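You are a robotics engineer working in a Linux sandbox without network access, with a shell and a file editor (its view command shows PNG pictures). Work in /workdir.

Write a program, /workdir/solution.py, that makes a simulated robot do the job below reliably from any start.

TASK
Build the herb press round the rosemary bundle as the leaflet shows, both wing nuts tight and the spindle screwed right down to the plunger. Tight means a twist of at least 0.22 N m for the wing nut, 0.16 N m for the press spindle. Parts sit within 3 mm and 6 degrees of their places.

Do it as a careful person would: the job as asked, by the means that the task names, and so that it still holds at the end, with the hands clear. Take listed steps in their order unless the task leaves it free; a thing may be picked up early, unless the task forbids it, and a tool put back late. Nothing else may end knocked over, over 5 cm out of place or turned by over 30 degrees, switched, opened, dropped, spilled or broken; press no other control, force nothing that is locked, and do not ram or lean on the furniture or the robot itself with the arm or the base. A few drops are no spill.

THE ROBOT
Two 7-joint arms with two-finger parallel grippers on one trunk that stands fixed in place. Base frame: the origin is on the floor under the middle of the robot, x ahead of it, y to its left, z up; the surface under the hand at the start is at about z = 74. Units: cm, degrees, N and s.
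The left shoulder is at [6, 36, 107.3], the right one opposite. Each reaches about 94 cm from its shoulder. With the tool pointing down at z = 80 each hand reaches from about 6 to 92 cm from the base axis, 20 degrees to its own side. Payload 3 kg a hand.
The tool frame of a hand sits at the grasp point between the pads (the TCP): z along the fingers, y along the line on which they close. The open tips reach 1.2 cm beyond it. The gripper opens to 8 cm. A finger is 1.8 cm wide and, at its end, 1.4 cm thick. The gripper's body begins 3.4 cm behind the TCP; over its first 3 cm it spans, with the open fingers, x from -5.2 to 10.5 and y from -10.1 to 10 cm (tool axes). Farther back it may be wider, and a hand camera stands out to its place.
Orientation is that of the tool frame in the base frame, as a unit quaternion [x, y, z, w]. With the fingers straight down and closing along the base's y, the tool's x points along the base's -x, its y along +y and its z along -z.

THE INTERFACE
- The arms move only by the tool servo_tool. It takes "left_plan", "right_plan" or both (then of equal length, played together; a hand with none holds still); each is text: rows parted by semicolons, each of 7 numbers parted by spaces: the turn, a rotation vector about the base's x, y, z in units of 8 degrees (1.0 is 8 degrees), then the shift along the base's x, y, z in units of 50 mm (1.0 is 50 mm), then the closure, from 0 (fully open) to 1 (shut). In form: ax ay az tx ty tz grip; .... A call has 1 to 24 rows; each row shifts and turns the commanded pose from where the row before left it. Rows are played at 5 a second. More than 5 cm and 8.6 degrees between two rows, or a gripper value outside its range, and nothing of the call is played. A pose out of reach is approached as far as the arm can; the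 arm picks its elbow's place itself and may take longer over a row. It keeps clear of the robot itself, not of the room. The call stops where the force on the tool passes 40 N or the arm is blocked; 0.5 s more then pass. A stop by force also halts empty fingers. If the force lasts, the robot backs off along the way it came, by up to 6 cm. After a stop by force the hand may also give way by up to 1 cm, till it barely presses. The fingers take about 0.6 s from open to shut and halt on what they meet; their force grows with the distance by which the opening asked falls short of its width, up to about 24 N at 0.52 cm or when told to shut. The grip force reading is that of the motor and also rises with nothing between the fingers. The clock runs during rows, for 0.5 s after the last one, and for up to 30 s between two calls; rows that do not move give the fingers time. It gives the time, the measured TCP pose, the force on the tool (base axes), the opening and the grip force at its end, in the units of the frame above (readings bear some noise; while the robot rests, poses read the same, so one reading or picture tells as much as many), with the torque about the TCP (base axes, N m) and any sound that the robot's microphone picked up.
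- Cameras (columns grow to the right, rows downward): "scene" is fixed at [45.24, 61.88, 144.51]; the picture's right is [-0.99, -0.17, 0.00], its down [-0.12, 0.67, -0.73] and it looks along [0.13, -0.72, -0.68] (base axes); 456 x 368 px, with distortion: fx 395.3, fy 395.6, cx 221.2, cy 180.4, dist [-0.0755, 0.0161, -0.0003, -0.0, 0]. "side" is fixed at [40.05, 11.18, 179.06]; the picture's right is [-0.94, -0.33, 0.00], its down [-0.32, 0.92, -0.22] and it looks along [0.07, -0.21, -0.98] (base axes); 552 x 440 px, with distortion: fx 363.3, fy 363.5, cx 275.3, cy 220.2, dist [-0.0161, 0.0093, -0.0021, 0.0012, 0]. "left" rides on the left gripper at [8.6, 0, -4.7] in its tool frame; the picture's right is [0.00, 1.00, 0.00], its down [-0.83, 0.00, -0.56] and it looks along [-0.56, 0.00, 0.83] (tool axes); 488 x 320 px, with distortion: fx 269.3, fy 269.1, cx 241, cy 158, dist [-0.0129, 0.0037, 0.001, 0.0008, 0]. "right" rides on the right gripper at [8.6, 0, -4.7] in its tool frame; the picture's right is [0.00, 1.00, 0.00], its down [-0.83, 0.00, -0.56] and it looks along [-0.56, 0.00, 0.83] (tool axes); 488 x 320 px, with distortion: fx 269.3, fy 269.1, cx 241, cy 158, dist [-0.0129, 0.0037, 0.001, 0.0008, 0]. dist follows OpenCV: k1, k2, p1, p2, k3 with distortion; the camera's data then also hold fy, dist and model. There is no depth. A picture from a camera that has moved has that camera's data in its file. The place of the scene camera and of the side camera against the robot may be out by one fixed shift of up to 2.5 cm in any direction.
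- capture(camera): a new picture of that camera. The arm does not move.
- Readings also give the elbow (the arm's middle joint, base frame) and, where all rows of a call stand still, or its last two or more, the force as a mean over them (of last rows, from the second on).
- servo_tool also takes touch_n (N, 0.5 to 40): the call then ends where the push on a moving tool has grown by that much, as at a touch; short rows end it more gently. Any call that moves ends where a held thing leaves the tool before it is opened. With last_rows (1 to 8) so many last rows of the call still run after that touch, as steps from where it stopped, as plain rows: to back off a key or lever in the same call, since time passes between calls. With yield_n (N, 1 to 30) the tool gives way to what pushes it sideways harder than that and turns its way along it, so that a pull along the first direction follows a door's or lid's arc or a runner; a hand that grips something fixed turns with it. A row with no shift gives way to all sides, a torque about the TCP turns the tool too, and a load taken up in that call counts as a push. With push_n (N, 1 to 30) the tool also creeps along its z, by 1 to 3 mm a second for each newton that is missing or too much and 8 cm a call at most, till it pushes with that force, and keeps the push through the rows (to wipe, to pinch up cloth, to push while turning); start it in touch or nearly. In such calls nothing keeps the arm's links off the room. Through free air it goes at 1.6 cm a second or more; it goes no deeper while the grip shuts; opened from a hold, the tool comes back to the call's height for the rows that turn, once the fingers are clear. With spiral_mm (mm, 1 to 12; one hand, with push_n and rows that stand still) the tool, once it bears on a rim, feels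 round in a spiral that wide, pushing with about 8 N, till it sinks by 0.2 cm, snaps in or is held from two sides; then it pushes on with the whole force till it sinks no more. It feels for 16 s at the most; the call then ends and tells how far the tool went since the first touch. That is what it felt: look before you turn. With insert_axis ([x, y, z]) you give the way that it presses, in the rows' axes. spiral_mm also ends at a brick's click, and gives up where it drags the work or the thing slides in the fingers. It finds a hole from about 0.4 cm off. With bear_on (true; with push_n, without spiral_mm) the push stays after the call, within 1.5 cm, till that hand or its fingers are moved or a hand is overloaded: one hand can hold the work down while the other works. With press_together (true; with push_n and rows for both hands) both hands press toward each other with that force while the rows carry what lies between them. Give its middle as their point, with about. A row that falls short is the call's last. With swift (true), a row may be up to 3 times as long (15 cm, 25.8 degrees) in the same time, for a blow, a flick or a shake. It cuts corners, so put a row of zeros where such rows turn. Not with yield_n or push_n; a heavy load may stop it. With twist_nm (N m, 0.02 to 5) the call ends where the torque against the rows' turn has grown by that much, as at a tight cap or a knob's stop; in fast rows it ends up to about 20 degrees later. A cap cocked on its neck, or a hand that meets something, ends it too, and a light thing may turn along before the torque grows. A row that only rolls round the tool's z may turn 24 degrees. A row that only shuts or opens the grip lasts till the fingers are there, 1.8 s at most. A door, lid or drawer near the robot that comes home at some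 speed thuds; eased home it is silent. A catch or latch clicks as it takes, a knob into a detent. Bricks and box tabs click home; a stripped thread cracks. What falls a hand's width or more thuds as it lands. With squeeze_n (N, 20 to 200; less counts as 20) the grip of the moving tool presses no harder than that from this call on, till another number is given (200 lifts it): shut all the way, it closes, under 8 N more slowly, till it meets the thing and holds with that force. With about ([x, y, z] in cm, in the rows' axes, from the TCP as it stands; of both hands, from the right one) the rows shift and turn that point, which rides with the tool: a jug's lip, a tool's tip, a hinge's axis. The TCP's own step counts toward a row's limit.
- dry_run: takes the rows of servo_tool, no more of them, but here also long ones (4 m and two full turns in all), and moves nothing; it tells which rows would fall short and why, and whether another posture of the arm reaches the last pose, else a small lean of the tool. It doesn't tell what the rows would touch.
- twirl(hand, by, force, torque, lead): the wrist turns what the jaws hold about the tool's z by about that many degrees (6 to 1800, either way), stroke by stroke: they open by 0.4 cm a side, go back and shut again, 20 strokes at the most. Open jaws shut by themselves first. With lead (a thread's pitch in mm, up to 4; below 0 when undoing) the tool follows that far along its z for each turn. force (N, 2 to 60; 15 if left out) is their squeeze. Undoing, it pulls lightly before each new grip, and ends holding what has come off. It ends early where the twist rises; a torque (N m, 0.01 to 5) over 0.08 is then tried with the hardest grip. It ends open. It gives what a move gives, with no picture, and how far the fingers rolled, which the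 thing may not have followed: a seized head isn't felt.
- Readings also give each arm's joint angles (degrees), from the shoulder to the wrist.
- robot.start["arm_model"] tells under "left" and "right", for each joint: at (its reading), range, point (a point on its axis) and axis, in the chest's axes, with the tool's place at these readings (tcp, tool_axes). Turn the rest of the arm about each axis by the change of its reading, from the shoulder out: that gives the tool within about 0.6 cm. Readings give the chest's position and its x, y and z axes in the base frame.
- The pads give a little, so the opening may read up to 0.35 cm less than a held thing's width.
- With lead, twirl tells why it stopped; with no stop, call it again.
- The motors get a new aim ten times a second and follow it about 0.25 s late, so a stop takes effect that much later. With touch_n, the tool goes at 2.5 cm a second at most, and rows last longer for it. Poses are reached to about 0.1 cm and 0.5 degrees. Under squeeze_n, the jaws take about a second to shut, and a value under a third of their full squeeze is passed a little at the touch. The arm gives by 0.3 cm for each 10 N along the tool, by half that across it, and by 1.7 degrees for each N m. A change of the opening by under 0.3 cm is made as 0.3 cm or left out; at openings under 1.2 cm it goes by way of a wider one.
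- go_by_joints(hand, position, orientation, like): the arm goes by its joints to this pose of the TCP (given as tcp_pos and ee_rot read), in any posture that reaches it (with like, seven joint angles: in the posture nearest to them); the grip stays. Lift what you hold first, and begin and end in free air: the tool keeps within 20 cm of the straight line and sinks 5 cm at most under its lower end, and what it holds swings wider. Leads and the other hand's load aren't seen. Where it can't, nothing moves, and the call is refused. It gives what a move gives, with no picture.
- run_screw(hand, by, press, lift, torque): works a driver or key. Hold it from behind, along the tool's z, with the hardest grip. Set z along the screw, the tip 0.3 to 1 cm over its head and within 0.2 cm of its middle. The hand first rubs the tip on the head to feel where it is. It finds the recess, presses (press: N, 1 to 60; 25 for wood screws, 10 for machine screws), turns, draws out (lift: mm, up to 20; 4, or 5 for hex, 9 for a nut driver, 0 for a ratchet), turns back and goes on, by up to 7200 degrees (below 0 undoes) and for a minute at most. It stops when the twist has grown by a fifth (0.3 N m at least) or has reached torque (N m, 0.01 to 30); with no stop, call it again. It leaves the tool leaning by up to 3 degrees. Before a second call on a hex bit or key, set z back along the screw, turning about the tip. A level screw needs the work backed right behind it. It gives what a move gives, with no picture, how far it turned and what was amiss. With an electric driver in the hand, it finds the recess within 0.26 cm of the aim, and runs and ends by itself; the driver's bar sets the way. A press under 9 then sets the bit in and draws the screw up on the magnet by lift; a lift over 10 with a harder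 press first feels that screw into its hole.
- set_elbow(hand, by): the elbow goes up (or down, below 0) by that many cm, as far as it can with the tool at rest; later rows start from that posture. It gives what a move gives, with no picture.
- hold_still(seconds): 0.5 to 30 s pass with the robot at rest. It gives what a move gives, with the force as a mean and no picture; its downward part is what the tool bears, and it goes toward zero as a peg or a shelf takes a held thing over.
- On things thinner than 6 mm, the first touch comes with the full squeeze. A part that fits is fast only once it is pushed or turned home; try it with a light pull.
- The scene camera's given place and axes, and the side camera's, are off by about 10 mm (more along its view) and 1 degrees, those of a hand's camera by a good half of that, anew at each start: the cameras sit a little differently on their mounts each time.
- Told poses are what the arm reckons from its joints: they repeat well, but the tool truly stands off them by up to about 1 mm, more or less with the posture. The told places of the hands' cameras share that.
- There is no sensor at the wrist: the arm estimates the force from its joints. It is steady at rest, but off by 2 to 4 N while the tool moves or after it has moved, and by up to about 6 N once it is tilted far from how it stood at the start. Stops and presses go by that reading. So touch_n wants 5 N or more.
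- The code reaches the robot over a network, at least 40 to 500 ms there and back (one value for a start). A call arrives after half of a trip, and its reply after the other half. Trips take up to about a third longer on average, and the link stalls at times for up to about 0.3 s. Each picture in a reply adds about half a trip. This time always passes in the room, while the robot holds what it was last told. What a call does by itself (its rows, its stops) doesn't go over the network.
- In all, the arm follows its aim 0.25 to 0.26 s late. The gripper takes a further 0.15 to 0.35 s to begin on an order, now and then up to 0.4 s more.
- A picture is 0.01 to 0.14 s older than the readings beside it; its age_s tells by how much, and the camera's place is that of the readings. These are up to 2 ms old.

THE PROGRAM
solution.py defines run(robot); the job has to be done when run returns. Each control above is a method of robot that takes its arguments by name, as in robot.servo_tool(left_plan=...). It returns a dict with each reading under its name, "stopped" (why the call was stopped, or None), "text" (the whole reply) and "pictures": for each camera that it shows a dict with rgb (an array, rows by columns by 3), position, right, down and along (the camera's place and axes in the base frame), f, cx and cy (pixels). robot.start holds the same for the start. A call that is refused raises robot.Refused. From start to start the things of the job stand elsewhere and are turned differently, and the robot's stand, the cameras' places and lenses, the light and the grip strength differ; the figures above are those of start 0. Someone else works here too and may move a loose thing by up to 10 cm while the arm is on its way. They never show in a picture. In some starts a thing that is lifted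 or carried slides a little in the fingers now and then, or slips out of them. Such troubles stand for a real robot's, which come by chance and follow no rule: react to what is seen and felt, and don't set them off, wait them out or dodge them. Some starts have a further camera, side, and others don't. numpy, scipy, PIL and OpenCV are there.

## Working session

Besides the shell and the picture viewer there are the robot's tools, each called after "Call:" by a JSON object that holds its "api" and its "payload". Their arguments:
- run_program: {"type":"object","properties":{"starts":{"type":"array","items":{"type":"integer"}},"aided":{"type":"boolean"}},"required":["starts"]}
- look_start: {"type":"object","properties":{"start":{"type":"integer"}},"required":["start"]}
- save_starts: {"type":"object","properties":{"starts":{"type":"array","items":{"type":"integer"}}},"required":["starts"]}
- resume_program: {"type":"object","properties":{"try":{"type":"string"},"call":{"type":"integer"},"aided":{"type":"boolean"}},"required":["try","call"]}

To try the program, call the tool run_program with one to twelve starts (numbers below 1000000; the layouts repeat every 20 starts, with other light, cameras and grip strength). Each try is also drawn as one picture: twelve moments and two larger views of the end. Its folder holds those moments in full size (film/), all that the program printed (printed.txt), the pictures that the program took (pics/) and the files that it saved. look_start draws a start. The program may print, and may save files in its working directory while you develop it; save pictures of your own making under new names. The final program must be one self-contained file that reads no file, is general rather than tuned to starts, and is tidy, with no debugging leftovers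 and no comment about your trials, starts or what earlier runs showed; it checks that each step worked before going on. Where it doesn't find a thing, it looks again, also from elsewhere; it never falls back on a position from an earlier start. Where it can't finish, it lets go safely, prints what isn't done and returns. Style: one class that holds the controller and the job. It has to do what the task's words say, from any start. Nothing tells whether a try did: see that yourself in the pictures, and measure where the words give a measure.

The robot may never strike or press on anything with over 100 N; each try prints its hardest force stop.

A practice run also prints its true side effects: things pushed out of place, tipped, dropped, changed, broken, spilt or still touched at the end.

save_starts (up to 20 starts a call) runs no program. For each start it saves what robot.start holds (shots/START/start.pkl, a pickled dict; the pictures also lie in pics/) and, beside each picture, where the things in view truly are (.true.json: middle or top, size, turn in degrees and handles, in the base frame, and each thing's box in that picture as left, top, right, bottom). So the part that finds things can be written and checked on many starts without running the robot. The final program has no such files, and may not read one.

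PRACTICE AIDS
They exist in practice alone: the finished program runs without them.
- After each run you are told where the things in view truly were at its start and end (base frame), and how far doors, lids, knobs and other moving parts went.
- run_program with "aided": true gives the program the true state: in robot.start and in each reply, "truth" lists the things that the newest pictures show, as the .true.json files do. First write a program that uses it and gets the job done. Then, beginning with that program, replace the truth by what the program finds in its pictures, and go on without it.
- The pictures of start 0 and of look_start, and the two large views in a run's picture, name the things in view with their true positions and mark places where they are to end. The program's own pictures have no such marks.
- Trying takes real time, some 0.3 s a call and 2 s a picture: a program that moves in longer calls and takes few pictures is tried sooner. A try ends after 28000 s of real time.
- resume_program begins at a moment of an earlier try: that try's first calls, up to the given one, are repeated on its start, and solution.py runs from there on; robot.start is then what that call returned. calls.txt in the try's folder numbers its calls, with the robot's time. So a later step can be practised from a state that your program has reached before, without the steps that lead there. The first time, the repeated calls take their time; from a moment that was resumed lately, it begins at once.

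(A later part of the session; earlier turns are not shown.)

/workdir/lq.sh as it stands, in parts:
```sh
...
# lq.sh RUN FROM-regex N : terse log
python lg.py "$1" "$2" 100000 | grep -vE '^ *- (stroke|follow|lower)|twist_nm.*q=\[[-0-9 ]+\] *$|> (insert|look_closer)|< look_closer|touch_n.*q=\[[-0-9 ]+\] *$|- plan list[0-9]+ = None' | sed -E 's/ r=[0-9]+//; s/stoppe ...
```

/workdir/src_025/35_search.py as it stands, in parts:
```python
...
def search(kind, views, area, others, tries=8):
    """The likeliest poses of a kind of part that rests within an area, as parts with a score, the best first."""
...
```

```bash
cd /workdir; cat > t66.py <<'E'
import glob,re,sys,collections
cnt=collections.Counter(); n=0
for d in sorted(glob.glob('runs/0[12][0-9]_*')+glob.glob('runs/03*')):
    try: L=open(d+'/out.txt').read().split('\n')
    except: continue
    if not any('> first_look' in l for l in L[:3]): continue
    n+=1; cur='';
    for i,l in enumerate(L):
        s=l.strip()
        if s.startswith('> grasp'): cur=s.split()[2]
        if 'left the tool' in s:
            nxt=next((x.strip() for x in L[i:] if x.strip().startswith('< find') and cur in x),'')
            m=re.search(r'= (\w+) \w+ (\[.*?\]) tilt (\S+).*ttilt (\S+)',nxt)
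            z=re.search(r'p=\[(.*?)\]',s).group(1)
            cnt[cur]+=1
            if cur not in('nut',): print(d[5:],cur,z,m and m.groups())
print(n,cnt)
E
python t66.py | sort -k2,2
```

```text
81 Counter({'nut': 47, 'bundle': 5, 'tube': 5, 'sleeve': 5, 'pan': 2, 'crossbar': 1, 'spindle': 1, 'disc': 1, 'plunger': 1})
017_start19 bundle 61.84, 15.81, 89.55 ('None', '[58.87 18.16 76.13]', '89.9', '90')
017_start19 bundle 66.48, 40.58, 83.65 ('None', '[66.48 40.64 77.32]', '0.0', '0')
025_start254 bundle 74.88, 32.08, 92.4 ('True', '[75.14 32.06 77.26]', '0.0', '0')
032_start307 bundle 71.2, 18.8, 95.62 ('True', '[73.45 24.54 77.29]', '0.0', '0')
032_start309 bundle 56.08, 0.3, 89.62 ('True', '[58.61 7.14 76.43]', '0.0', '0')
017_start7 crossbar 59.31, -30.66, 82.26 ('None', '[59.33 -30.78 75.75]', '0.0', '0')
021_start207 disc 63.15, 2.56, 83.75 ('None', '[63.27 2.68 77.01]', '0.0', '0')
022_start236 pan 60.89, 25.06, 81.66 ('True', '[58.77 20.82 76.44]', '0.0', '0')
032_start302 pan 52.91, 20.52, 94.97 ('True', '[49.68 21.27 76.21]', '7.2', '7')
032_start313 plunger 64.33, 24.27, 94.31 ('True', '[69.89 30.91 76.31]', '114.6', '115')
021_start207 sleeve 68.53, -13.84, 100.7 ('None', '[61.24 -13.81 75.71]', '90.2', '90')
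021_start208 sleeve 60.71, -11.6, 100.77 ('None', '[63.26 -17.10 79.51]', '0.0', '0')
022_start237 sleeve 70.73, -1.77, 100.72 ('True', '[72.03 -6.94 79.48]', '0.0', '0')
025_start252 sleeve 76.01, -14.77, 100.7 ('True', '[76.42 -20.92 79.50]', '0.0', '0')
032_start309 sleeve 68.56, -23.74, 89.82 ('True', '[68.63 -23.60 80.15]', '0.0', '0')
019_start5011 spindle 70.61, -37.13, 81.95 ('None', '[71.12 -33.30 76.30]', '74.4', '75')
021_start200 tube 59.07, 25.57, 97.45 ('None', '[56.58 26.01 77.73]', '19.6', '0')
021_start200 tube 60.78, 27.98, 93.75 ('None', '[58.71 27.85 77.80]', '0.0', '0')
022_start237 tube 59.93, 13.14, 89.27 ('True', '[59.26 20.10 76.90]', '0.0', '0')
032_start304 tube 75.07, 29.29, 84.14 ('True', '[75.19 29.35 77.73]', '0.0', '0')
032_start313 tube 58.36, 25.62, 97.24 ('True', '[60.23 31.98 77.66]', '5.6', '0')
```

```bash
cd /workdir; awk '/SLIP|left the tool/{c++} c>=2' runs/032_start302/out.txt | grep -vE '^ *- (stroke|follow)' | sed -E 's/ r=[0-9]+//; s/stopped in row [0-9]+: //; s/; the commanded pose is now the measured one//; s/ x \[[^]]*\]//; s/ q=\[[^]]*\]//' | head -64 | cut -c1-230
```

```text
    . 366 r24  p=[54.69, -22.36, 88.0] F=[1.2, 1.4, 3.7] M=0.14 w=0.67 g=0.1 STOP heard: thud | stopped in row 17 (right hand): the held thing left the tool
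  < put = False 
  > find nut [54.68 -22.43 87.50] tilt 61.0 sc 0.00 ERR [-2.52 -8.33 12.70] ttilt 90 yaw -62/70 t=644.2 n=367
    > look_closer nut [54.68 -22.43 87.50] tilt 61.0 sc 0.00 ERR [-2.52 -8.33 12.70] ttilt 90 yaw -62/70 list14 t=644.2 n=367
      > look_round [54.68 -22.43 87.50] 18.47 t=644.2 n=367
      < look_round = list3 
    < look_closer = nut [54.73 -22.46 87.27] tilt 94.8 sc 0.14 ERR [-2.47 -8.36 12.47] ttilt 90 yaw -100/70 
    > look_round [54.68 -22.43 76.00] 36 t=654.7 n=373
      . 378 elbow right [0.78, -44.7, 138.3] t=664.9 ['right hand out of reach, approached as far as the arm can: row 1']
    < look_round = list3 
    > look_closer nut [57.47 -13.40 74.44] tilt 60.1 sc 0.43 ERR [0.27 0.70 -0.36] ttilt 90 yaw 82/70 list14 t=667.7 n=380
      > look_round [57.47 -13.40 74.44] 18.47 t=667.7 n=380
        . 381 elbow right [7.98, -42.4, 139.3] t=673.5 ['right hand out of reach, approached as far as the arm can: row 1']
      < look_round = list3 
    < look_closer = nut [57.23 -14.14 74.87] tilt 88.4 sc 0.86 ERR [0.03 -0.04 0.07] ttilt 90 yaw -110/70 
  < find = True nut [57.23 -14.14 74.87] tilt 88.4 sc 1.00 ERR [0.03 -0.04 0.07] ttilt 90 yaw -110/70
  - plan nut [57.23 -14.14 74.87] tilt 88.4 sc 1.00 ERR [0.03 -0.04 0.07] ttilt 90 yaw -110/70 list31 = None 
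  - plan nut [57.23 -14.14 74.87] tilt 88.4 sc 1.00 ERR [0.03 -0.04 0.07] ttilt 90 yaw -110/70 list31 = None 
  - plan nut [57.23 -14.14 74.87] tilt 88.4 sc 1.00 ERR [0.03 -0.04 0.07] ttilt 90 yaw -110/70 list31 = None 
  - plan nut [57.23 -14.14 74.87] tilt 88.4 sc 1.00 ERR [0.03 -0.04 0.07] ttilt 90 yaw -110/70 list31 = None 
  - plan nut [57.23 -14.14 74.87] tilt 88.4 sc 1.00 ERR [0.03 -0.04 0.07] ttilt 90 yaw -110/70 list31 = None 
  - plan nut [57.23 -14.14 74.87] tilt 88.4 sc 1.00 ERR [0.03 -0.04 0.07] ttilt 90 yaw -110/70 list31 = None 
  - plan nut [57.23 -14.14 74.87] tilt 88.4 sc 1.00 ERR [0.03 -0.04 0.07] ttilt 90 yaw -110/70 list31 = None 
  - plan nut [57.23 -14.14 74.87] tilt 88.4 sc 1.00 ERR [0.03 -0.04 0.07] ttilt 90 yaw -110/70 list31 = None 
  - plan nut [57.23 -14.14 74.87] tilt 88.4 sc 1.00 ERR [0.03 -0.04 0.07] ttilt 90 yaw -110/70 list31 = None 
  - plan nut [57.23 -14.14 74.87] tilt 88.4 sc 1.00 ERR [0.03 -0.04 0.07] ttilt 90 yaw -110/70 list31 = way(r [56.7 -14.0 76.3] lean 35 roll -91 str 58 glean 123 at [0.3 0.0 1.6] cost 7.4) 
  > grasp nut [57.23 -14.14 74.87] tilt 88.4 sc 1.00 ERR [0.03 -0.04 0.07] ttilt 90 yaw -110/70 way(r [56.7 -14.0 76.3] lean 35 roll -91 str 58 glean 123 at [0.3 0.0 1.6] cost 7.4) t=685.0 n=388
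    - confirm nut [57.24 -14.15 74.87] tilt 88.6 sc 1.00 ERR [0.04 -0.05 0.07] ttilt 90 yaw -110/70 view97 = True nut [57.24 -14.15 74.87] tilt 88.6 sc 1.00 ERR [0.04 -0.05 0.07] ttilt 90 yaw -110/70 rate 0.65
    . 391 r1  p=[57.25, -13.25, 80.51] F=[-0.2, 1.3, 3.0] M=0.28 w=4.96 g=0.0  
    . 392 r10 {'touch_n': 9} p=[56.8, -13.96, 76.24] F=[-2.6, 2.1, 8.7] M=0.25 w=4.96 g=0.0  
    . 394 r1 {'squeeze_n': 200} p=[56.79, -13.92, 76.24] F=[-0.3, -1.1, 4.6] M=0.21 w=0.96 g=35.9  
  < grasp = True 
  . 395 r6 {'touch_n': 15} p=[57.46, -12.95, 82.06] F=[-0.8, 0.8, 2.1] M=0.22 w=0.33 g=36.1  
  - measure_load view98 = False nut [58.02 -13.14 80.81] tilt 88.6 sc 1.00 ERR [0.22 0.56 0.81] ttilt 102 yaw -110/101 held [-1.90 0.69 0.11] ax [0.79 -0.29 0.54] 0.15 [0.02]
  > set_down on base [7.8 0.0 14.8] t=705.1 n=396
    > put on right board [-10.0 0.5 0.8] t=705.1 n=396
      - measure_load view99 = False nut [57.09 -20.50 78.45] tilt 88.7 sc 1.00 ERR [-0.41 0.40 0.85] ttilt 102 yaw -50/161 held [-1.90 0.69 0.11] ax [0.79 -0.29 0.54] 0.31 [0.04]
      . 400 r1  p=[56.57, -21.01, 79.68] F=[0.3, 1.0, 1.8] M=0.27 w=0.33 g=36.2  
      > insert right [56.67 -20.91 77.17] on right board [-10.0 0.5 0.8] [0.00 0.00 0.00] t=712.1 n=400
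        . 401 r5 {'touch_n': 8} p=[56.57, -20.99, 78.86] F=[1.5, 0.9, 3.6] M=0.18 w=0.33 g=36.2 STOP stopped in row 4 (right hand): the force on the tool changed by as much as was asked; 
          . 402 r9 {'touch_n': 6} p=[56.55, -20.98, 78.86] F=[1.2, 0.7, 2.9] M=0.14 w=0.33 g=36.0 STOP stopped in row 2 (right hand): the force on the tool changed by as much as was asked; 
        - lower right 77.17 = None left 1.69
          . 403 r9 {'touch_n': 6} p=[56.55, -20.98, 78.86] F=[0.4, 1.5, 3.4] M=0.22 w=0.33 g=35.5 STOP stopped in row 2 (right hand): the force on the tool changed by as much as was asked; 
        - lower right 77.17 = None left 1.69
          . 404 r5 {'touch_n': 10} p=[56.6, -20.95, 79.78] F=[1.2, -0.4, 0.0] M=-0.03 w=0.33 g=35.8  
        - is_fast right = False 
      < insert = False 
      . 405 r1  p=[56.58, -20.99, 80.76] F=[-0.5, 0.3, 2.3] M=0.02 w=0.33 g=36.0  
      - measure_load view100 = False nut [57.11 -20.51 78.45] tilt 88.6 sc 1.00 ERR [-0.59 -0.01 0.85] ttilt 102 yaw -4/-153 held [-1.90 0.69 0.11] ax [0.79 -0.29 0.54] 0.23 [0.04]
      . 409 r1  p=[57.04, -21.31, 79.66] F=[1.6, 2.0, 1.4] M=-0.03 w=0.33 g=36.1  
      > insert right [57.04 -21.28 77.17] on right board [-10.0 0.5 0.8] [0.00 0.00 0.00] t=722.5 n=409
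        . 410 r5 {'touch_n': 8} p=[57.05, -21.23, 78.86] F=[1.0, -0.4, 4.9] M=0.15 w=0.33 g=35.8 STOP stopped in row 4 (right hand): the force on the tool changed by as much as was asked; 
          . 411 r9 {'touch_n': 6} p=[57.05, -21.25, 78.86] F=[0.6, -1.8, 5.5] M=0.09 w=0.33 g=36.1 STOP stopped in row 2 (right hand): the force on the tool changed by as much as was asked; 
        - lower right 77.17 = None left 1.69
          . 412 r9 {'touch_n': 6} p=[57.05, -21.24, 78.86] F=[1.7, 0.5, 3.9] M=0.08 w=0.33 g=36.3 STOP stopped in row 2 (right hand): the force on the tool changed by as much as was asked; 
        - lower right 77.17 = None left 1.69
          . 413 r5 {'touch_n': 10} p=[57.01, -21.31, 79.78] F=[0.9, 1.2, 3.6] M=-0.02 w=0.33 g=36.0  
        - is_fast right = False 
      < insert = False 
      . 414 r1  p=[57.04, -21.33, 80.75] F=[0.4, 0.4, 2.7] M=0.01 w=0.33 g=36.0  
      - measure_load view101 = False nut [57.10 -20.82 78.44] tilt 88.6 sc 1.00 ERR [-0.60 -0.02 0.84] ttilt 102 yaw -5/-153 held [-1.90 0.69 0.11] ax [0.79 -0.29 0.54] 0.20 [0.04]
      . 418 r1  p=[56.99, -21.29, 79.66] F=[1.5, 0.0, 3.3] M=0.05 w=0.33 g=36.1  
      > insert right [57.02 -21.34 77.17] on right board [-10.0 0.5 0.8] [0.00 0.00 0.00] t=731.2 n=418
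        . 419 r5 {'touch_n': 8} p=[57.01, -21.28, 78.86] F=[1.9, 0.7, 4.1] M=0.0 w=0.33 g=36.5 STOP stopped in row 4 (right hand): the force on the tool changed by as much as was asked; 
```

```bash
cd /workdir; awk '/> install spindle/{c++} c>=1' runs/032_start304/out.txt | grep -vE '^ *- (stroke|follow)|look_closer|look_round|twist_nm' | sed -E 's/ r=[0-9]+//; s/stopped in row [0-9]+( \(right hand\))?: //; s/; the commanded pose is now the measured one//; s/ x \[[^]]*\]//; s/ q=\[[^]]*\]//; s/the force on the tool changed by as much as was asked/touch/' | sed -n '18,125p' | cut -c1-260
```

```text
      - lower right 80.60 = None left -0.15
    < insert = True 
  < put = True 
  > let_go on right board [8.0 3.0 3.0] t=844.8 n=462
    . 463 r1  p=[69.02, -49.46, 80.45] F=[-0.3, -2.2, -4.3] M=-0.14 w=2.18 g=0.7  
    . 465 r1  p=[66.64, -56.04, 81.23] F=[-1.9, -0.1, -1.5] M=-0.23 w=7.99 g=0.1  
    MISSED view93 spindle [69.11 -48.96 81.10] tilt 0.0 sc 0.00 ERR [0.61 0.64 2.20] ttilt 0 yaw 176/-63
    - confirm spindle [69.11 -48.96 81.10] tilt 0.0 sc 0.00 ERR [0.61 0.64 2.20] ttilt 0 yaw 176/-63 view93 = False spindle [69.11 -48.96 81.10] tilt 0.0 sc 0.00 ERR [0.61 0.64 2.20] ttilt 0 yaw 176/-63 rate 0.12
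  < let_go = None 
  > find spindle [69.11 -48.96 81.10] tilt 0.0 sc 0.00 ERR [0.61 0.64 2.20] ttilt 0 yaw 176/-63 t=849.0 n=466
  < find = True spindle [68.51 -49.59 79.02] tilt 0.0 sc 1.00 ERR [0.01 0.11 0.12] ttilt 0 yaw -3/-63
  - plan spindle [68.51 -49.59 79.02] tilt 0.0 sc 1.00 ERR [0.01 0.11 0.12] ttilt 0 yaw -3/-63 list4 = way(r [68.5 -49.6 82.5] lean 0 roll 24 str 55 glean 0 at [0.0 0.0 7.6] cost 0.0) 
  > grasp spindle [68.51 -49.59 79.02] tilt 0.0 sc 1.00 ERR [0.01 0.11 0.12] ttilt 0 yaw -3/-63 way(r [68.5 -49.6 82.5] lean 0 roll 24 str 55 glean 0 at [0.0 0.0 7.6] cost 0.0) t=860.6 n=474
    - confirm spindle [68.51 -49.59 79.02] tilt 0.0 sc 1.00 ERR [0.01 0.11 0.12] ttilt 0 yaw -3/-63 view97 = True spindle [68.51 -49.59 79.02] tilt 0.0 sc 1.00 ERR [0.01 0.11 0.12] ttilt 0 yaw -3/-63 rate 1.15
    . 477 r1  p=[68.52, -49.58, 87.1] F=[-0.5, 1.9, 0.9] M=-0.11 w=6.59 g=0.0  
    . 478 r10 {'touch_n': 9} p=[68.48, -49.61, 82.6] F=[0.4, 1.7, 1.3] M=0.07 w=6.59 g=0.1  
    . 479 r1 {'squeeze_n': 200} p=[68.47, -49.61, 82.61] F=[0.5, 1.7, 1.2] M=0.1 w=4.54 g=24.8  
  < grasp = True 
  . 480 r6 {'touch_n': 15} p=[68.43, -49.57, 88.56] F=[0.0, 2.5, -1.8] M=0.0 w=4.54 g=25.0  
  - measure_load view98 = True spindle [68.42 -49.54 85.08] tilt 0.2 sc 1.00 ERR [0.02 0.06 0.18] ttilt 0 yaw -3/-63 held [-0.00 -0.00 7.60] ax [0.00 0.00 -1.00] 1.04 []
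  > put on crossbar [0.0 0.0 1.6] t=874.2 n=481
    - measure_load view99 = True spindle [62.28 -6.12 94.82] tilt 0.1 sc 1.00 ERR [-0.02 0.08 0.12] ttilt 0 yaw 2/-55 held [-0.07 -0.01 7.80] ax [0.00 0.00 -1.00] 0.98 []
    . 485 r1  p=[62.18, -6.19, 98.71] F=[0.6, 1.6, -0.2] M=0.04 w=4.52 g=24.5  
    > insert right [62.18 -6.17 96.01] on crossbar [0.0 0.0 1.6] [0.00 0.00 0.00] t=879.9 n=485
      . 486 r5 {'touch_n': 8} p=[62.2, -6.17, 96.76] F=[-0.8, 2.6, -0.2] M=0.1 w=4.52 g=24.1  
        . 487 r9 {'touch_n': 6} p=[62.22, -6.26, 96.13] F=[-0.1, 2.4, 1.0] M=-0.07 w=4.52 g=24.1 STOP touch; 
      - lower right 95.61 = None left 0.52
        . 488 r5 {'touch_n': 10} p=[62.26, -6.24, 97.0] F=[-1.0, 0.2, 0.1] M=0.06 w=4.52 g=24.9  
      - is_fast right = False 
      . 489 r3 {'push_n': 8, 'spiral_mm': 4, 'insert_axis': [0, 0, -1]} p=[62.19, -6.28, 96.11] F=[2.6, 6.8, -2.3] M=-0.04 w=4.52 g=24.5 STOP the right tool went since the first touch: [-0.02, -0.03, 0.0] | it sank and bears again, or is held from two sides
        . 490 r5 {'touch_n': 10} p=[62.1, -6.45, 97.08] F=[1.9, 0.9, -0.2] M=0.04 w=4.52 g=23.7  
      - is_fast right = False 
    < insert = False 
    - measure_load view100 = True spindle [62.08 -6.24 95.09] tilt 0.1 sc 1.00 ERR [-0.02 0.06 0.19] ttilt 0 yaw 45/-13 held [-0.07 -0.01 7.80] ax [0.00 0.00 -1.00] 0.95 []
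    - confirm crossbar [62.26 -6.14 87.51] tilt 0.0 sc 1.00 ERR [-0.04 0.06 0.01] ttilt 0 yaw 150/150 view100 = True crossbar [62.26 -6.14 87.51] tilt 0.0 sc 1.00 ERR [-0.04 0.06 0.01] ttilt 0 yaw 150/150 rate 1.25
    . 495 r1  p=[62.32, -6.21, 98.72] F=[-1.6, 2.1, -1.2] M=-0.14 w=4.52 g=24.4  
    > insert right [62.27 -6.17 96.01] on crossbar [0.0 0.0 1.6] [0.00 0.00 0.00] t=897.9 n=495
      . 496 r5 {'touch_n': 8} p=[62.24, -6.26, 96.77] F=[0.6, -0.2, 0.2] M=-0.06 w=4.52 g=24.2  
        . 497 r9 {'touch_n': 6} p=[62.29, -6.26, 96.14] F=[-1.5, 2.3, 1.9] M=0.02 w=4.52 g=24.1 STOP touch; 
      - lower right 95.61 = None left 0.53
        . 498 r5 {'touch_n': 10} p=[62.3, -6.25, 97.08] F=[-0.5, 1.0, -1.6] M=-0.06 w=4.52 g=24.4  
      - is_fast right = False 
      . 499 r3 {'push_n': 8, 'spiral_mm': 4, 'insert_axis': [0, 0, -1]} p=[62.27, -6.27, 96.14] F=[3.0, 5.1, -0.6] M=-0.06 w=4.52 g=24.3 STOP the right tool went since the first touch: [-0.02, -0.01, 0.0] | it sank and bears again, or is held from two sides
        . 500 r5 {'touch_n': 10} p=[62.27, -6.35, 97.08] F=[-0.7, 0.6, -1.3] M=-0.13 w=4.52 g=24.4  
      - is_fast right = False 
    < insert = False 
    - measure_load view101 = True spindle [62.21 -6.18 95.08] tilt 0.1 sc 1.00 ERR [0.01 0.02 0.18] ttilt 0 yaw 90/33 held [-0.07 -0.01 7.80] ax [0.00 0.00 -1.00] 1.05 []
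    - confirm crossbar [62.26 -6.13 87.51] tilt 0.0 sc 1.00 ERR [-0.04 0.07 0.01] ttilt 0 yaw 150/150 view101 = True crossbar [62.26 -6.13 87.51] tilt 0.0 sc 1.00 ERR [-0.04 0.07 0.01] ttilt 0 yaw 150/150 rate 1.13
    . 505 r1  p=[62.24, -6.15, 98.66] F=[-0.2, 1.5, -0.4] M=-0.06 w=4.52 g=24.1  
    > insert right [62.29 -6.15 96.01] on crossbar [0.0 0.0 1.6] [0.00 0.00 0.00] t=913.5 n=505
      . 506 r5 {'touch_n': 8} p=[62.27, -6.14, 96.78] F=[0.3, 2.6, 0.4] M=-0.02 w=4.52 g=24.5  
        . 507 r9 {'touch_n': 6} p=[62.34, -6.23, 96.17] F=[0.9, -0.9, 2.9] M=0.06 w=4.52 g=24.7 STOP touch; 
      - lower right 95.61 = None left 0.56
        . 508 r5 {'touch_n': 10} p=[62.29, -6.14, 97.11] F=[0.8, 1.9, 0.7] M=-0.04 w=4.52 g=24.4  
      - is_fast right = False 
      . 509 r3 {'push_n': 8, 'spiral_mm': 4, 'insert_axis': [0, 0, -1]} p=[62.19, -6.48, 96.22] F=[3.8, 12.8, 6.5] M=-0.02 w=4.52 g=24.3  the right tool went since the first touch: [-0.15, -0.27, 0.05]
        . 510 r5 {'touch_n': 10} p=[62.09, -7.05, 96.56] F=[-0.6, 2.2, 0.8] M=-0.07 w=4.52 g=24.2  
      - is_fast right = True 
    < insert = True 
  < put = True 
  > let_go on crossbar [0.0 0.0 1.6] t=937.6 n=510
    . 511 r1  p=[62.06, -7.0, 96.61] F=[0.5, 2.0, 1.1] M=-0.06 w=6.62 g=0.0  
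    . 512 r6  p=[62.05, -7.0, 103.58] F=[-0.4, 2.5, -0.4] M=0.25 w=6.61 g=0.0  heard: thud, thud
    . 513 r1  p=[62.03, -6.98, 103.58] F=[-0.6, 2.5, 0.4] M=0.13 w=7.99 g=0.0  
    MISSED view102 spindle [62.26 -6.13 92.31] tilt 0.0 sc 0.00 ERR [-3.14 -21.93 15.91] ttilt 75 yaw 90/-86
    - confirm spindle [62.26 -6.13 92.31] tilt 0.0 sc 0.00 ERR [-3.14 -21.93 15.91] ttilt 75 yaw 90/-86 view102 = False spindle [62.26 -6.13 92.31] tilt 0.0 sc 0.00 ERR [-3.14 -21.93 15.91] ttilt 75 yaw 90/-86 rate 0.19
  < let_go = None 
  > find spindle [62.26 -6.13 92.31] tilt 0.0 sc 0.00 ERR [-3.14 -21.93 15.91] ttilt 75 yaw 90/-86 t=941.5 n=514
  < find = True spindle [59.48 -4.49 82.12] tilt 87.0 sc 1.00 ERR [-5.92 -20.29 5.72] ttilt 75 yaw 148/-86
  - plan spindle [59.48 -4.49 82.12] tilt 87.0 sc 1.00 ERR [-5.92 -20.29 5.72] ttilt 75 yaw 148/-86 list0 = None 
  - plan spindle [59.48 -4.49 82.12] tilt 87.0 sc 1.00 ERR [-5.92 -20.29 5.72] ttilt 75 yaw 148/-86 list0 = None 
  - plan spindle [59.48 -4.49 82.12] tilt 87.0 sc 1.00 ERR [-5.92 -20.29 5.72] ttilt 75 yaw 148/-86 list0 = None 
  - plan spindle [59.48 -4.49 82.12] tilt 87.0 sc 1.00 ERR [-5.92 -20.29 5.72] ttilt 75 yaw 148/-86 list0 = None 
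  - plan spindle [59.48 -4.49 82.12] tilt 87.0 sc 1.00 ERR [-5.92 -20.29 5.72] ttilt 75 yaw 148/-86 list0 = None 
  - plan spindle [59.48 -4.49 82.12] tilt 87.0 sc 1.00 ERR [-5.92 -20.29 5.72] ttilt 75 yaw 148/-86 list0 = None 
  - plan spindle [59.48 -4.49 82.12] tilt 87.0 sc 1.00 ERR [-5.92 -20.29 5.72] ttilt 75 yaw 148/-86 list0 = None 
  > make_room spindle [59.48 -4.49 82.12] tilt 87.0 sc 1.00 ERR [-5.92 -20.29 5.72] ttilt 75 yaw 148/-86 t=954.5 n=521
  < make_room = None 
  > find spindle [59.48 -4.49 82.12] tilt 87.0 sc 0.00 ERR [-5.92 -20.29 5.72] ttilt 75 yaw 148/-86 t=954.5 n=521
  < find = True spindle [65.41 15.79 76.32] tilt 74.1 sc 1.00 ERR [0.01 -0.01 -0.08] ttilt 75 yaw -17/-86
  - plan spindle [65.41 15.79 76.32] tilt 74.1 sc 1.00 ERR [0.01 -0.01 -0.08] ttilt 75 yaw -17/-86 list51 = way(l [65.2 15.4 77.0] lean 1 roll 124 str 55 glean 75 at [0.5 0.0 4.7] cost 3.2) 
  > grasp spindle [65.41 15.79 76.32] tilt 74.1 sc 1.00 ERR [0.01 -0.01 -0.08] ttilt 75 yaw -17/-86 way(l [65.2 15.4 77.0] lean 1 roll 124 str 55 glean 75 at [0.5 0.0 4.7] cost 3.2) t=1037.7 n=554
    - confirm spindle [65.44 15.77 76.33] tilt 74.0 sc 1.00 ERR [0.04 -0.03 -0.07] ttilt 75 yaw -18/-86 view121 = True spindle [65.44 15.77 76.33] tilt 74.0 sc 1.00 ERR [0.04 -0.03 -0.07] ttilt 75 yaw -18/-86 rate 0.93
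    . 557 l1  p=[65.16, 15.27, 81.44] F=[0.6, 0.8, 1.3] M=0.12 w=3.58 g=0.0  
    . 558 l9 {'touch_n': 9} p=[65.17, 15.29, 76.96] F=[0.8, 2.0, 0.7] M=-0.1 w=3.58 g=0.0  
    . 559 l1 {'squeeze_n': 200} p=[65.17, 15.29, 76.97] F=[0.4, 2.1, 1.2] M=-0.11 w=1.06 g=24.5  
  < grasp = True 
  . 560 l5 {'touch_n': 15} p=[65.19, 15.31, 82.96] F=[0.9, 1.8, -2.5] M=0.01 w=1.06 g=25.0  
  - measure_load view122 = True spindle [65.45 15.77 82.35] tilt 74.0 sc 1.00 ERR [-0.05 -0.03 -0.05] ttilt 75 yaw -18/-85 held [-4.44 -0.00 1.69] ax [0.97 0.00 -0.26] 1.16 []
  > put on crossbar [0.0 0.0 1.6] t=1051.2 n=561
    . 564 l1  p=[62.49, -5.79, 95.64] F=[-1.2, -0.8, -1.8] M=0.16 w=1.06 g=25.4  
    - measure_load view123 = True spindle [62.30 -6.17 94.98] tilt 0.3 sc 1.00 ERR [0.00 -0.07 0.08] ttilt 1 yaw 16/-103 held [-4.44 -0.00 1.69] ax [0.97 0.00 -0.26] 1.12 []
    . 566 l1  p=[62.5, -5.77, 95.62] F=[-2.1, -1.6, -1.2] M=0.18 w=1.06 g=25.6  
    > insert left [62.51 -5.71 92.95] on crossbar [0.0 0.0 1.6] [0.00 0.00 0.00] t=1057.6 n=566
      . 567 l5 {'touch_n': 8} p=[62.51, -5.83, 93.75] F=[-0.5, -1.8, -0.1] M=0.33 w=1.06 g=25.1  
        . 568 l9 {'touch_n': 6} p=[62.47, -5.86, 93.01] F=[0.4, -5.2, -1.8] M=0.22 w=1.06 g=24.8 STOP stopped in row 6 (left hand): touch; 
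      - lower left 92.55 = None left 0.46
        . 569 l5 {'touch_n': 10} p=[62.47, -5.7, 93.91] F=[-0.2, -2.1, -1.6] M=0.02 w=1.06 g=25.0  
      - is_fast left = False 
      . 570 l3 {'push_n': 8, 'spiral_mm': 4, 'insert_axis': [0, 0, -1]} p=[62.46, -5.92, 93.05] F=[-1.5, -0.7, 1.4] M=0.23 w=1.08 g=25.0 STOP the left tool went since the first touch: [0.01, -0.01, 0.0] | stopped in row 3 (left hand): it sank and bears again, 
        . 571 l5 {'touch_n': 10} p=[62.54, -5.93, 93.96] F=[0.0, -2.0, -3.6] M=0.17 w=1.08 g=25.0  
      - is_fast left = False 
    < insert = False 
    . 576 l1  p=[62.1, -6.64, 95.6] F=[2.3, 1.7, -0.5] M=0.17 w=1.08 g=25.4  
    - measure_load view124 = True spindle [62.29 -6.36 94.86] tilt 1.1 sc 1.00 ERR [-0.11 -0.06 0.06] ttilt 1 yaw -174/67 held [-4.53 0.01 1.50] ax [0.97 -0.00 -0.24] 1.11 []
    - confirm crossbar [62.25 -6.18 87.52] tilt 0.0 sc 1.00 ERR [-0.05 0.02 0.02] ttilt 0 yaw 150/150 view124 = False crossbar [62.25 -6.18 87.52] tilt 0.0 sc 1.00 ERR [-0.05 0.02 0.02] ttilt 0 yaw 150/150 rate 0.12
    > insert left [62.01 -6.43 92.98] on crossbar [0.0 0.0 1.6] [0.00 0.00 0.00] t=1083.1 n=578
      . 579 l5 {'touch_n': 8} p=[62.04, -6.41, 93.9] F=[0.6, 0.9, 0.4] M=0.14 w=1.08 g=25.5  
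```

```bash
cd /workdir; cat > t67.py <<'E'
import glob,re,sys
for d in sorted(glob.glob('runs/02[1-5]_*')+glob.glob('runs/032*')):
    try: L=open(d+'/out.txt').read().split('\n')
    except: continue
    i0=next((i for i,l in enumerate(L) if '> install spindle' in l),None)
    if i0 is None: continue
    out=[]; on=False
    for l in L[i0:]:
        s=l.strip()
        if s.startswith('> grasp'): out.append('G'+re.search(r'glean (\S+)',s).group(1))
        if s.startswith('> put'): on='on crossbar' in s; out.append('' if on else 'stop')
        if on:
            m=re.search(r'p=\[.*?, .*?, (.*?)\] F=\[(.*?)\]',s)
            if s.startswith('- lower'): out.append('L'+s.split()[-1]+'/F'+last)
            if m: last=m.group(2).split(', ')[2]
            if 'spiral' in s: out.append('sp(F'+last+(' 2s' if 'two sides' in s else ' snap' if 'snap' in s else ' long')+')')
            if s.startswith('- is_fast'): out.append('FAST' if 'True' in s else 'loose')
            if s.startswith('> let_go'): out.append('letgo')
        if 'heard' in s: out.append('THUD')
        if s.startswith('- confirm spindle') and on and out[-1] in('letgo','THUD'): out.append('ok' if '= True' in s else 'NO'); out.append('tt'+re.findall(r'ttilt (\d+)',s)[-1])
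        if s.startswith('< screw_down'): out.append('screw'+('+' if '= True' in s else '-'))
    print(d[5:],' '.join(x for x in out if x))
E
python t67.py | cut -c1-330
```

```text
021_start200 G75 G75 L0.43/F2.1 sp(F1.6 2s) letgo ok tt0 G0 screw+
021_start201 G75 L0.47/F-3.1 sp(F-1.0 2s) letgo ok tt0 G0 screw+
021_start203 G75 L0.36/F3.7 sp(F3.1 2s) letgo ok tt0 G0 screw+
021_start208 G-75 stop G75 L0.48/F-1.6 sp(F3.9 long) letgo ok tt0 G0 screw+
021_start210 G90 G90 stop G75 L0.46/F0.2 sp(F-1.0 2s) letgo ok tt0 G0 screw+
021_start214 G-75 stop G75 L0.45/F-2.2 sp(F-2.9 2s) letgo ok tt0 G0 screw+
022_start205 G75 L0.46/F0.5 sp(F0.7 2s) letgo ok tt0 G0 screw+
022_start207 G-75 stop G90 L0.42/F1.9 sp(F2.3 2s) letgo ok tt0 G0 screw+
022_start209 G-75 stop G75 L0.41/F-3.1 sp(F-2.5 2s) letgo ok tt0 G0 screw+
022_start215 G90 L0.38/F3.0 sp(F4.0 long) letgo ok tt0 G0 screw+
022_start222 G75 L0.49/F0.0 sp(F-1.0 2s) letgo ok tt0 G0 screw+
022_start224 G90 stop G0 L0.45/F-0.5 sp(F0.9 2s) letgo ok tt0 G0 screw+
022_start226 G75 G90 stop G75 L0.73/F0.1 L0.73/F0.4 stop THUD
022_start232 G90 L0.34/F0.1 sp(F0.0 2s) letgo ok tt0 G0 screw+
022_start233 G75 L0.30/F-0.5 sp(F5.6 long) letgo ok tt0 G0 screw+
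022_start236 G-75 stop G75 L0.99/F-0.9 L0.99/F-0.8 stop G0 L0.40/F-0.3 sp(F-1.4 2s) letgo ok tt0 G0 screw+
022_start237 G75 L0.52/F-1.7 sp(F-0.9 2s) letgo ok tt0 G0 screw+
025_start240 G75 L0.42/F-1.5 FAST letgo ok tt0 G0 screw+
025_start241 G75 L0.43/F-0.6 FAST letgo ok tt0 G0 screw+
025_start243 G75 L0.56/F-0.2 loose sp(F-0.6 2s) loose L0.65/F-0.6 L0.65/F-0.4 loose sp(F4.8 long) FAST letgo ok tt0 G0 screw+
025_start246 G75 G90 stop G0 L0.43/F1.6 loose sp(F0.6 2s) loose L0.43/F1.8 loose sp(F1.0 2s) loose L0.47/F0.6 loose sp(F9.1 long) FAST letgo ok tt0 G0 screw+
025_start248 G-75 stop G75 L0.45/F-3.3 loose sp(F-2.1 2s) FAST letgo ok tt0 G0 screw+
025_start250 G90 stop G75 L0.34/F-0.5 FAST letgo ok tt0 G0 screw+
025_start251 G-75 stop G75 L0.53/F-0.6 loose sp(F0.4 2s) FAST letgo ok tt0 G0 screw+
025_start252 G90 L0.38/F-1.7 FAST letgo ok tt0 G0 screw+
025_start254 G-75 stop G75 L0.49/F-0.8 loose sp(F-1.9 2s) loose L0.65/F-0.7 loose sp(F1.0 2s) FAST letgo ok tt0 G0 screw+
025_start256 G-75 stop G75 L0.50/F1.6 FAST letgo ok tt0 G0 screw+
025_start258 G-75 stop G75 L0.36/F0.4 loose sp(F-1.4 2s) FAST letgo ok tt0 G0 screw+
025_start259 G75 L0.40/F-1.9 loose sp(F0.2 2s) loose L0.53/F-1.5 loose sp(F7.4 long) FAST letgo ok tt0 G0 screw+
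032_start300 G75 L0.98/F-0.6 L0.98/F1.8 loose sp(F1.4 2s) FAST letgo ok tt0 G0 screw+
032_start302 G75 L0.78/F1.7 L0.77/F2.1 loose sp(F1.9 2s) loose L1.22/F4.0 L1.18/F3.1 loose sp(F9.8 long) FAST letgo ok tt0 G0 screw+
032_start304 G90 stop G0 L0.52/F1.0 loose sp(F-2.3 2s) loose L0.53/F1.9 loose sp(F-0.6 2s) loose L0.56/F2.9 loose sp(F6.5 long) FAST letgo THUD NO tt75 G75 L0.46/F-1.8 loose sp(F1.4 2s) loose L0.62/F-0.2 loose sp(F0.5 2s) loose L0.51/F-1.1 loose sp(F-1.7 2s) FAST letgo ok tt0 G0 screw+
032_start305 G-90 stop G75 L0.83/F-4.6 L0.85/F0.0 loose sp(F0.2 2s) loose L0.89/F-2.7 L0.89/F-0.2 loose sp(F-0.1 2s) FAST letgo ok tt0 G0 screw+
032_start307 G-75 stop G90 L0.38/F0.0 loose sp(F1.2 2s) loose L0.48/F0.3 loose sp(F1.5 2s) FAST letgo ok tt0 G0 screw+
032_start309 G-75 stop G75 L0.51/F0.2 FAST letgo ok tt0 G0 screw+
032_start310 G90 stop G75 L0.36/F-2.3 loose sp(F-2.0 2s) FAST letgo ok tt0 G0 screw+
032_start314 G-75 stop G75 L0.39/F-1.2 loose sp(F6.4 long) FAST letgo ok tt0 G0 screw+
032_start315 G90 L0.73/F-0.4 L0.53/F0.4 loose sp(F0.4 2s) FAST letgo ok tt0 G0 screw+
032_start317 G75 L0.45/F2.5 loose sp(F1.1 2s) FAST letgo ok tt0 G0 screw+
032_start319 G75 L0.29/F-2.0 FAST letgo ok tt0 G0 screw+
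```

```bash
cd /workdir; for r in 025_start243 025_start246 025_start259 032_start302 032_start314; do echo $r; grep -A2 "spiral" runs/$r/out.txt | tail -3 | sed -E 's/ q=\[[^]]*\]//; s/\{[^}]*\}//' | cut -c1-210; done
```

```text
025_start243
      . 488 r3  p=[67.81, -0.4, 93.23] F=[7.8, 6.3, 4.8] M=-0.59 w=1.06 g=27.9  the right tool went since the first touch: [-0.02, -0.02, -0.03]
        . 489 r5  p=[67.81, -0.39, 93.23] F=[6.7, 3.9, -1.2] M=-0.51 w=1.06 g=27.9 STOP stopped in row 3 (right hand): the force on the tool changed by as much as was asked; 
      - is_fast right = True 
025_start246
      . 556 r3  p=[71.99, -2.33, 96.11] F=[-1.8, -0.3, 9.1] M=-0.23 w=4.5 g=23.4  the right tool went since the first touch: [0.01, 0.0, -0.03]
        . 557 r5  p=[71.99, -2.33, 96.12] F=[-1.3, -1.8, -4.5] M=-0.25 w=4.5 g=23.1  
      - is_fast right = True 
025_start259
      . 585 r3  p=[63.18, 7.71, 93.02] F=[0.4, 1.1, 7.4] M=-0.57 w=1.06 g=30.7  the right tool went since the first touch: [-0.02, -0.02, -0.01]
        . 586 r5  p=[63.16, 7.66, 93.04] F=[0.5, -0.8, -0.7] M=-0.34 w=1.06 g=31.1 STOP stopped in row 5 (right hand): the force on the tool changed by as much as was asked; 
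      - is_fast right = True 
032_start302
      . 713 r3  p=[59.48, 6.23, 93.37] F=[-7.1, 8.3, 9.8] M=0.23 w=1.07 g=36.4  the right tool went since the first touch: [-0.03, -0.01, -0.04]
        . 714 r5  p=[59.48, 6.22, 93.37] F=[-2.5, 2.7, 3.8] M=0.35 w=1.07 g=35.8 STOP stopped in row 5 (right hand): the force on the tool changed by as much as was asked; 
      - is_fast right = True 
032_start314
      . 480 r3  p=[62.0, -2.42, 92.83] F=[4.2, 0.1, 6.4] M=0.07 w=1.05 g=42.9  the right tool went since the first touch: [-0.08, -0.09, -0.07]
        . 481 r5  p=[61.97, -2.4, 92.84] F=[2.2, 1.4, 0.3] M=0.3 w=1.05 g=43.6 STOP stopped in row 5 (right hand): the force on the tool changed by as much as was asked; 
      - is_fast right = True 
```

```bash
cd /workdir; for r in "032_start310 410" "032_start317 457" "032_start300 35"; do set -- $r; echo $1; grep -B7 -A3 "^ *\. $2 " runs/$1/out.txt | grep -v "plan nut" | sed -E 's/ r=[0-9]+//' | cut -c1-330; done
```

```text
032_start310
  > grasp nut [78.19 -35.54 75.58] tilt 89.1 sc 1.00 ERR [-0.01 0.16 -0.02] ttilt 90 yaw 174/174 way(r [78.2 -35.2 76.0] lean 1 roll 39 str 64 glean -90 at [0.0 0.0 1.4] cost 1.9) t=727.0 n=405
    - confirm nut [78.19 -35.54 75.60] tilt 88.9 sc 1.00 ERR [-0.01 0.16 -0.00] ttilt 90 yaw 174/174 view94 = True nut [78.19 -35.54 75.60] tilt 88.9 sc 1.00 ERR [-0.01 0.16 -0.00] ttilt 90 yaw 174/174 rate 0.94
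    . 408 r1  p=[78.26, -35.25, 80.57] F=[-0.9, 0.6, 0.6] M=-0.18 w=5.57 g=0.0 q=[16 82 -15 48 -77]  
    . 409 r9 {'touch_n': 9} p=[78.21, -35.25, 76.11] F=[-2.0, -0.5, 4.9] M=-0.06 w=5.57 g=0.0 q=[14 80 -16 45 -76]  
    . 410 r11  p=[78.22, -35.21, 76.11] F=[-0.6, -0.4, 0.7] M=0.1 w=3.72 g=41.8 q=[14 80 -16 45 -76] STOP stops so far: 1, the hardest at 40 N | stopped in row 7 (right hand): the force on the tool passed its limit at 40 N (the readings are from after the stop); the commanded pose is now the measured one
    . 411 r1 {'squeeze_n': 200} p=[78.21, -35.21, 76.12] F=[-1.5, -0.2, 1.4] M=0.09 w=3.72 g=40.6 q=[14 80 -16 45 -76]  stops so far: 1, the hardest at 40 N
  < grasp = True 
  . 412 r5 {'touch_n': 15} p=[78.23, -35.21, 82.12] F=[0.1, 0.0, 0.6] M=0.0 w=3.72 g=40.9 q=[16 83 -14 49 -77]  stops so far: 1, the hardest at 40 N
032_start317
    < look_closer = nut [61.67 -18.84 75.59] tilt 89.7 sc 1.01 ERR [-0.03 -0.04 -0.01] ttilt 90 yaw -143/-143 
  < find = True nut [61.67 -18.84 75.59] tilt 89.7 sc 1.00 ERR [-0.03 -0.04 -0.01] ttilt 90 yaw -143/-143
  > grasp nut [61.67 -18.84 75.59] tilt 89.7 sc 1.00 ERR [-0.03 -0.04 -0.01] ttilt 90 yaw -143/-143 way(r [61.6 -18.7 76.3] lean 20 roll -128 str 49 glean 70 at [0.0 0.0 1.2] cost 2.6) t=864.7 n=453
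    - confirm nut [61.68 -18.84 75.60] tilt 89.8 sc 1.00 ERR [-0.02 -0.04 -0.00] ttilt 90 yaw -142/-143 view112 = True nut [61.68 -18.84 75.60] tilt 89.8 sc 1.00 ERR [-0.02 -0.04 -0.00] ttilt 90 yaw -142/-143 rate 1.16
    . 456 r1  p=[61.59, -18.71, 80.58] F=[-1.5, -0.4, 0.4] M=-0.09 w=5.57 g=0.0 q=[-17 122 -26 25 99]  
    . 457 r9 {'touch_n': 9} p=[61.63, -18.66, 76.28] F=[-1.1, -1.5, 1.2] M=-0.1 w=5.57 g=0.0 q=[-17 120 -27 21 101] STOP stops so far: 1, the hardest at 40 N | stopped in row 9 (right hand): the force on the tool passed its limit at 40 N (the readings are from after the stop); the commanded pose is now the measured one
    . 459 r1 {'squeeze_n': 200} p=[61.63, -18.66, 76.28] F=[-1.1, -1.5, 1.2] M=-0.1 w=3.74 g=38.5 q=[-17 120 -27 21 101]  stops so far: 1, the hardest at 40 N
  < grasp = True 
  . 460 r6 {'touch_n': 15} p=[61.62, -18.71, 82.24] F=[-1.7, -0.3, -2.6] M=-0.07 w=3.74 g=38.5 q=[-17 123 -26 26 98]  stops so far: 1, the hardest at 40 N
032_start300
  - plan base [67.16 -14.49 81.45] tilt 0.0 sc 1.04 ERR [0.06 0.01 -0.05] ttilt 0 yaw 77/77 list24 = way(r [61.8 -13.2 76.9] lean 0 roll 10 str 52 glean 0 at [0.0 5.5 2.9] cost 1.2) 
  > grasp base [67.16 -14.49 81.45] tilt 0.0 sc 1.04 ERR [0.06 0.01 -0.05] ttilt 0 yaw 77/77 way(r [61.8 -13.2 76.9] lean 0 roll 10 str 52 glean 0 at [0.0 5.5 2.9] cost 1.2) t=74.8 n=29
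    - confirm base [67.15 -14.50 81.45] tilt 0.0 sc 1.04 ERR [0.05 0.00 -0.05] ttilt 0 yaw 77/77 view16 = True base [67.15 -14.50 81.45] tilt 0.0 sc 1.04 ERR [0.05 0.00 -0.05] ttilt 0 yaw 77/77 rate 1.0
    . 32 r1  p=[61.77, -13.18, 81.34] F=[-0.3, -1.0, -0.9] M=-0.1 w=2.05 g=0.1 q=[45 112 -46 43 -26]  
    . 33 r9 {'touch_n': 9} p=[61.78, -13.24, 76.94] F=[0.3, -0.4, -1.0] M=-0.05 w=2.05 g=0.0 q=[41 111 -49 40 -24]  
    . 34 r1 {'squeeze_n': 200} p=[61.8, -13.25, 76.91] F=[1.1, -0.7, -0.2] M=-0.05 w=0.7 g=20.7 q=[41 110 -49 40 -24]  
  < grasp = True 
  . 35 r7  p=[61.01, -10.68, 76.83] F=[-4.0, 4.5, -0.7] M=-0.42 w=0.84 g=21.0 q=[40 110 -49 40 -20] STOP stops so far: 1, the hardest at 40 N | stopped in row 7 (right hand): the force on the tool passed its limit at 40 N (the readings are from after the stop); the commanded pose is now the measured one
  . 36 r1  p=[61.0, -10.69, 76.83] F=[-0.5, 1.7, -0.3] M=0.01 w=2.01 g=0.1 q=[40 110 -49 40 -19]  stops so far: 1, the hardest at 40 N
  > look_round [66.37 -11.93 78.00] 30 t=93.0 n=37
    . 38 elbow right [26.68, -26.8, 130.8] q=[24 29 1 115 -1 36 -50] t=95.2 ['right hand out of reach, approached as far as the arm can: row 1', 'stops so far: 1, the hardest at 40 N']
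```

```bash
cd /workdir; awk '/> install bundle/{c=1} /> install plunger/{c=0} c>=1' runs/032_start317/out.txt | grep -vE '^ *- (stroke|follow)|look_closer|look_round|twist_nm' | sed -E 's/ r=[0-9]+//; s/stopped in row [0-9]+( \(right hand\))?: //; s/; the commanded pose is now the measured one//; s/ x \[[^]]*\]//; s/ q=\[[^]]*\]//; s/the force on the tool changed by as much as was asked/touch/' | sed -n '22,90p' | cut -c1-240
```

```text
  > let_go on tube [0.0 0.0 0.0] t=206.4 n=108
    . 109 l1  p=[60.25, 10.8, 84.58] F=[-0.5, -0.9, 1.3] M=0.3 w=6.81 g=0.1  
    . 111 l1  p=[60.21, 10.83, 91.61] F=[-0.4, -0.6, -0.7] M=-0.03 w=8.0 g=0.1  
    - confirm bundle [60.31 10.91 79.70] tilt 0.0 sc 1.00 ERR [0.01 0.01 0.00] ttilt 0 yaw -24/-54 view34 = True bundle [60.31 10.91 79.70] tilt 0.0 sc 1.00 ERR [0.01 0.01 0.00] ttilt 0 yaw -24/-54 rate 1.13
  < let_go = None 
  > centre_bundle bundle [60.31 10.91 79.70] tilt 0.0 sc 1.00 ERR [0.01 0.01 0.00] ttilt 0 yaw -24/-54 t=211.1 n=112
    - plan tube [60.22 10.79 80.20] tilt 0.0 sc 1.00 ERR [0.02 -0.01 0.00] ttilt 0 yaw -9/93 list42 = way(l [60.2 10.8 81.8] lean 0 roll 16 str 51 glean 0 at [0.0 0.0 4.6] cost 0.1) 
    > grasp tube [60.22 10.79 80.20] tilt 0.0 sc 1.00 ERR [0.02 -0.01 0.00] ttilt 0 yaw -9/93 way(l [60.2 10.8 81.8] lean 0 roll 16 str 51 glean 0 at [0.0 0.0 4.6] cost 0.1) t=220.9 n=119
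      - confirm tube [60.23 10.80 80.20] tilt 0.0 sc 1.00 ERR [0.03 -0.00 0.00] ttilt 0 yaw -9/93 view38 = True tube [60.23 10.80 80.20] tilt 0.0 sc 1.00 ERR [0.03 -0.00 0.00] ttilt 0 yaw -9/93 rate 1.09
      . 122 l1  p=[60.19, 10.81, 86.44] F=[-2.2, -1.1, 0.8] M=0.04 w=7.6 g=0.1  
      . 123 l9 {'touch_n': 9} p=[60.2, 10.79, 81.86] F=[-1.0, -1.4, 1.8] M=0.12 w=7.6 g=0.1  
      . 124 l1 {'squeeze_n': 200} p=[60.22, 10.84, 81.86] F=[-0.8, -1.1, 0.9] M=0.13 w=4.9 g=38.5  
    < grasp = True 
    . 125 l3 {'touch_n': 8} p=[60.09, 10.66, 81.89] F=[-0.1, -0.3, 1.2] M=0.15 w=4.9 g=39.0  
    . 126 l1  p=[60.09, 10.65, 81.89] F=[-0.2, -1.0, 1.1] M=0.15 w=7.6 g=0.0  
  < centre_bundle = True 
  > find bundle [60.31 10.88 79.70] tilt 0.0 sc 0.00 ERR [0.21 0.18 0.00] ttilt 0 yaw -24/-54 t=237.3 n=127
  < find = True bundle [59.85 11.04 80.05] tilt 14.2 sc 1.00 ERR [-0.25 0.34 0.35] ttilt 0 yaw -1/-54
  - plan bundle [59.85 11.04 80.05] tilt 14.2 sc 1.00 ERR [-0.25 0.34 0.35] ttilt 0 yaw -1/-54 list43 = way(l [59.9 10.7 81.4] lean 7 roll 12 str 50 glean -12 at [0.0 0.0 3.9] cost 1.5) 
  > grasp bundle [59.85 11.04 80.05] tilt 14.2 sc 1.00 ERR [-0.25 0.34 0.35] ttilt 0 yaw -1/-54 way(l [59.9 10.7 81.4] lean 7 roll 12 str 50 glean -12 at [0.0 0.0 3.9] cost 1.5) t=246.5 n=135
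    - confirm bundle [59.92 11.08 79.98] tilt 13.3 sc 1.00 ERR [-0.18 0.38 0.28] ttilt 0 yaw -2/-54 view42 = True bundle [59.92 11.08 79.98] tilt 13.3 sc 1.00 ERR [-0.18 0.38 0.28] ttilt 0 yaw -2/-54 rate 0.67
    . 138 l1  p=[59.32, 10.42, 85.86] F=[-1.9, 0.5, 1.0] M=-0.05 w=6.79 g=0.1  
    . 139 l10 {'touch_n': 9} p=[59.9, 10.69, 81.32] F=[-2.2, 1.1, 0.7] M=-0.04 w=6.79 g=0.1  
    . 140 l1 {'squeeze_n': 20} p=[59.93, 10.75, 81.39] F=[-2.6, 1.0, 3.1] M=-0.08 w=5.1 g=18.7  
    . 141 l1  p=[59.93, 10.73, 81.3] F=[-1.8, 0.9, 0.6] M=0.22 w=6.79 g=0.0  
  < grasp = False 
  > find bundle [59.92 11.08 79.98] tilt 13.3 sc 0.00 ERR [-0.18 0.38 0.28] ttilt 0 yaw -2/-54 t=263.2 n=142
        . 145 elbow left [23.2, 34.78, 135.01] t=267.6 ['left hand out of reach, approached as far as the arm can: row 1']
  < find = True bundle [60.08 11.06 79.84] tilt 11.6 sc 1.00 ERR [-0.02 0.36 0.14] ttilt 0 yaw 3/-54
  - plan bundle [60.08 11.06 79.84] tilt 11.6 sc 1.00 ERR [-0.02 0.36 0.14] ttilt 0 yaw 3/-54 list48 = way(l [60.1 10.8 81.2] lean 12 roll -69 str 53 glean 0 at [0.0 0.0 3.9] cost 1.9) 
  > grasp bundle [60.08 11.06 79.84] tilt 11.6 sc 1.00 ERR [-0.02 0.36 0.14] ttilt 0 yaw 3/-54 way(l [60.1 10.8 81.2] lean 12 roll -69 str 53 glean 0 at [0.0 0.0 3.9] cost 1.9) t=273.8 n=151
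    - confirm bundle [60.12 11.04 79.77] tilt 8.6 sc 1.00 ERR [0.02 0.34 0.07] ttilt 0 yaw 5/-54 view46 = True bundle [60.12 11.04 79.77] tilt 8.6 sc 1.00 ERR [0.02 0.34 0.07] ttilt 0 yaw 5/-54 rate 0.96
    . 155 l1  p=[60.58, 10.39, 85.63] F=[-2.3, -0.9, 0.7] M=-0.03 w=6.84 g=0.0  
    . 156 l9 {'touch_n': 9} p=[60.22, 10.84, 81.19] F=[-2.5, -0.7, 1.4] M=-0.2 w=6.84 g=0.0  
    . 157 l1 {'squeeze_n': 20} p=[60.24, 10.81, 81.23] F=[-0.3, -1.8, 3.4] M=-0.09 w=5.05 g=18.2  
    . 158 l1  p=[60.21, 10.87, 81.17] F=[-2.9, -0.8, 0.8] M=0.05 w=6.76 g=0.0  
  < grasp = False 
  > find bundle [60.12 11.04 79.77] tilt 8.6 sc 0.00 ERR [0.02 0.24 0.07] ttilt 0 yaw 5/-55 t=293.3 n=159
  < find = True bundle [60.11 10.76 79.72] tilt 0.0 sc 1.00 ERR [0.01 -0.04 0.02] ttilt 0 yaw 4/-55
  > centre_bundle bundle [60.11 10.76 79.72] tilt 0.0 sc 1.00 ERR [0.01 -0.04 0.02] ttilt 0 yaw 4/-55 t=303.9 n=165
  < centre_bundle = False 
< install = None 
```

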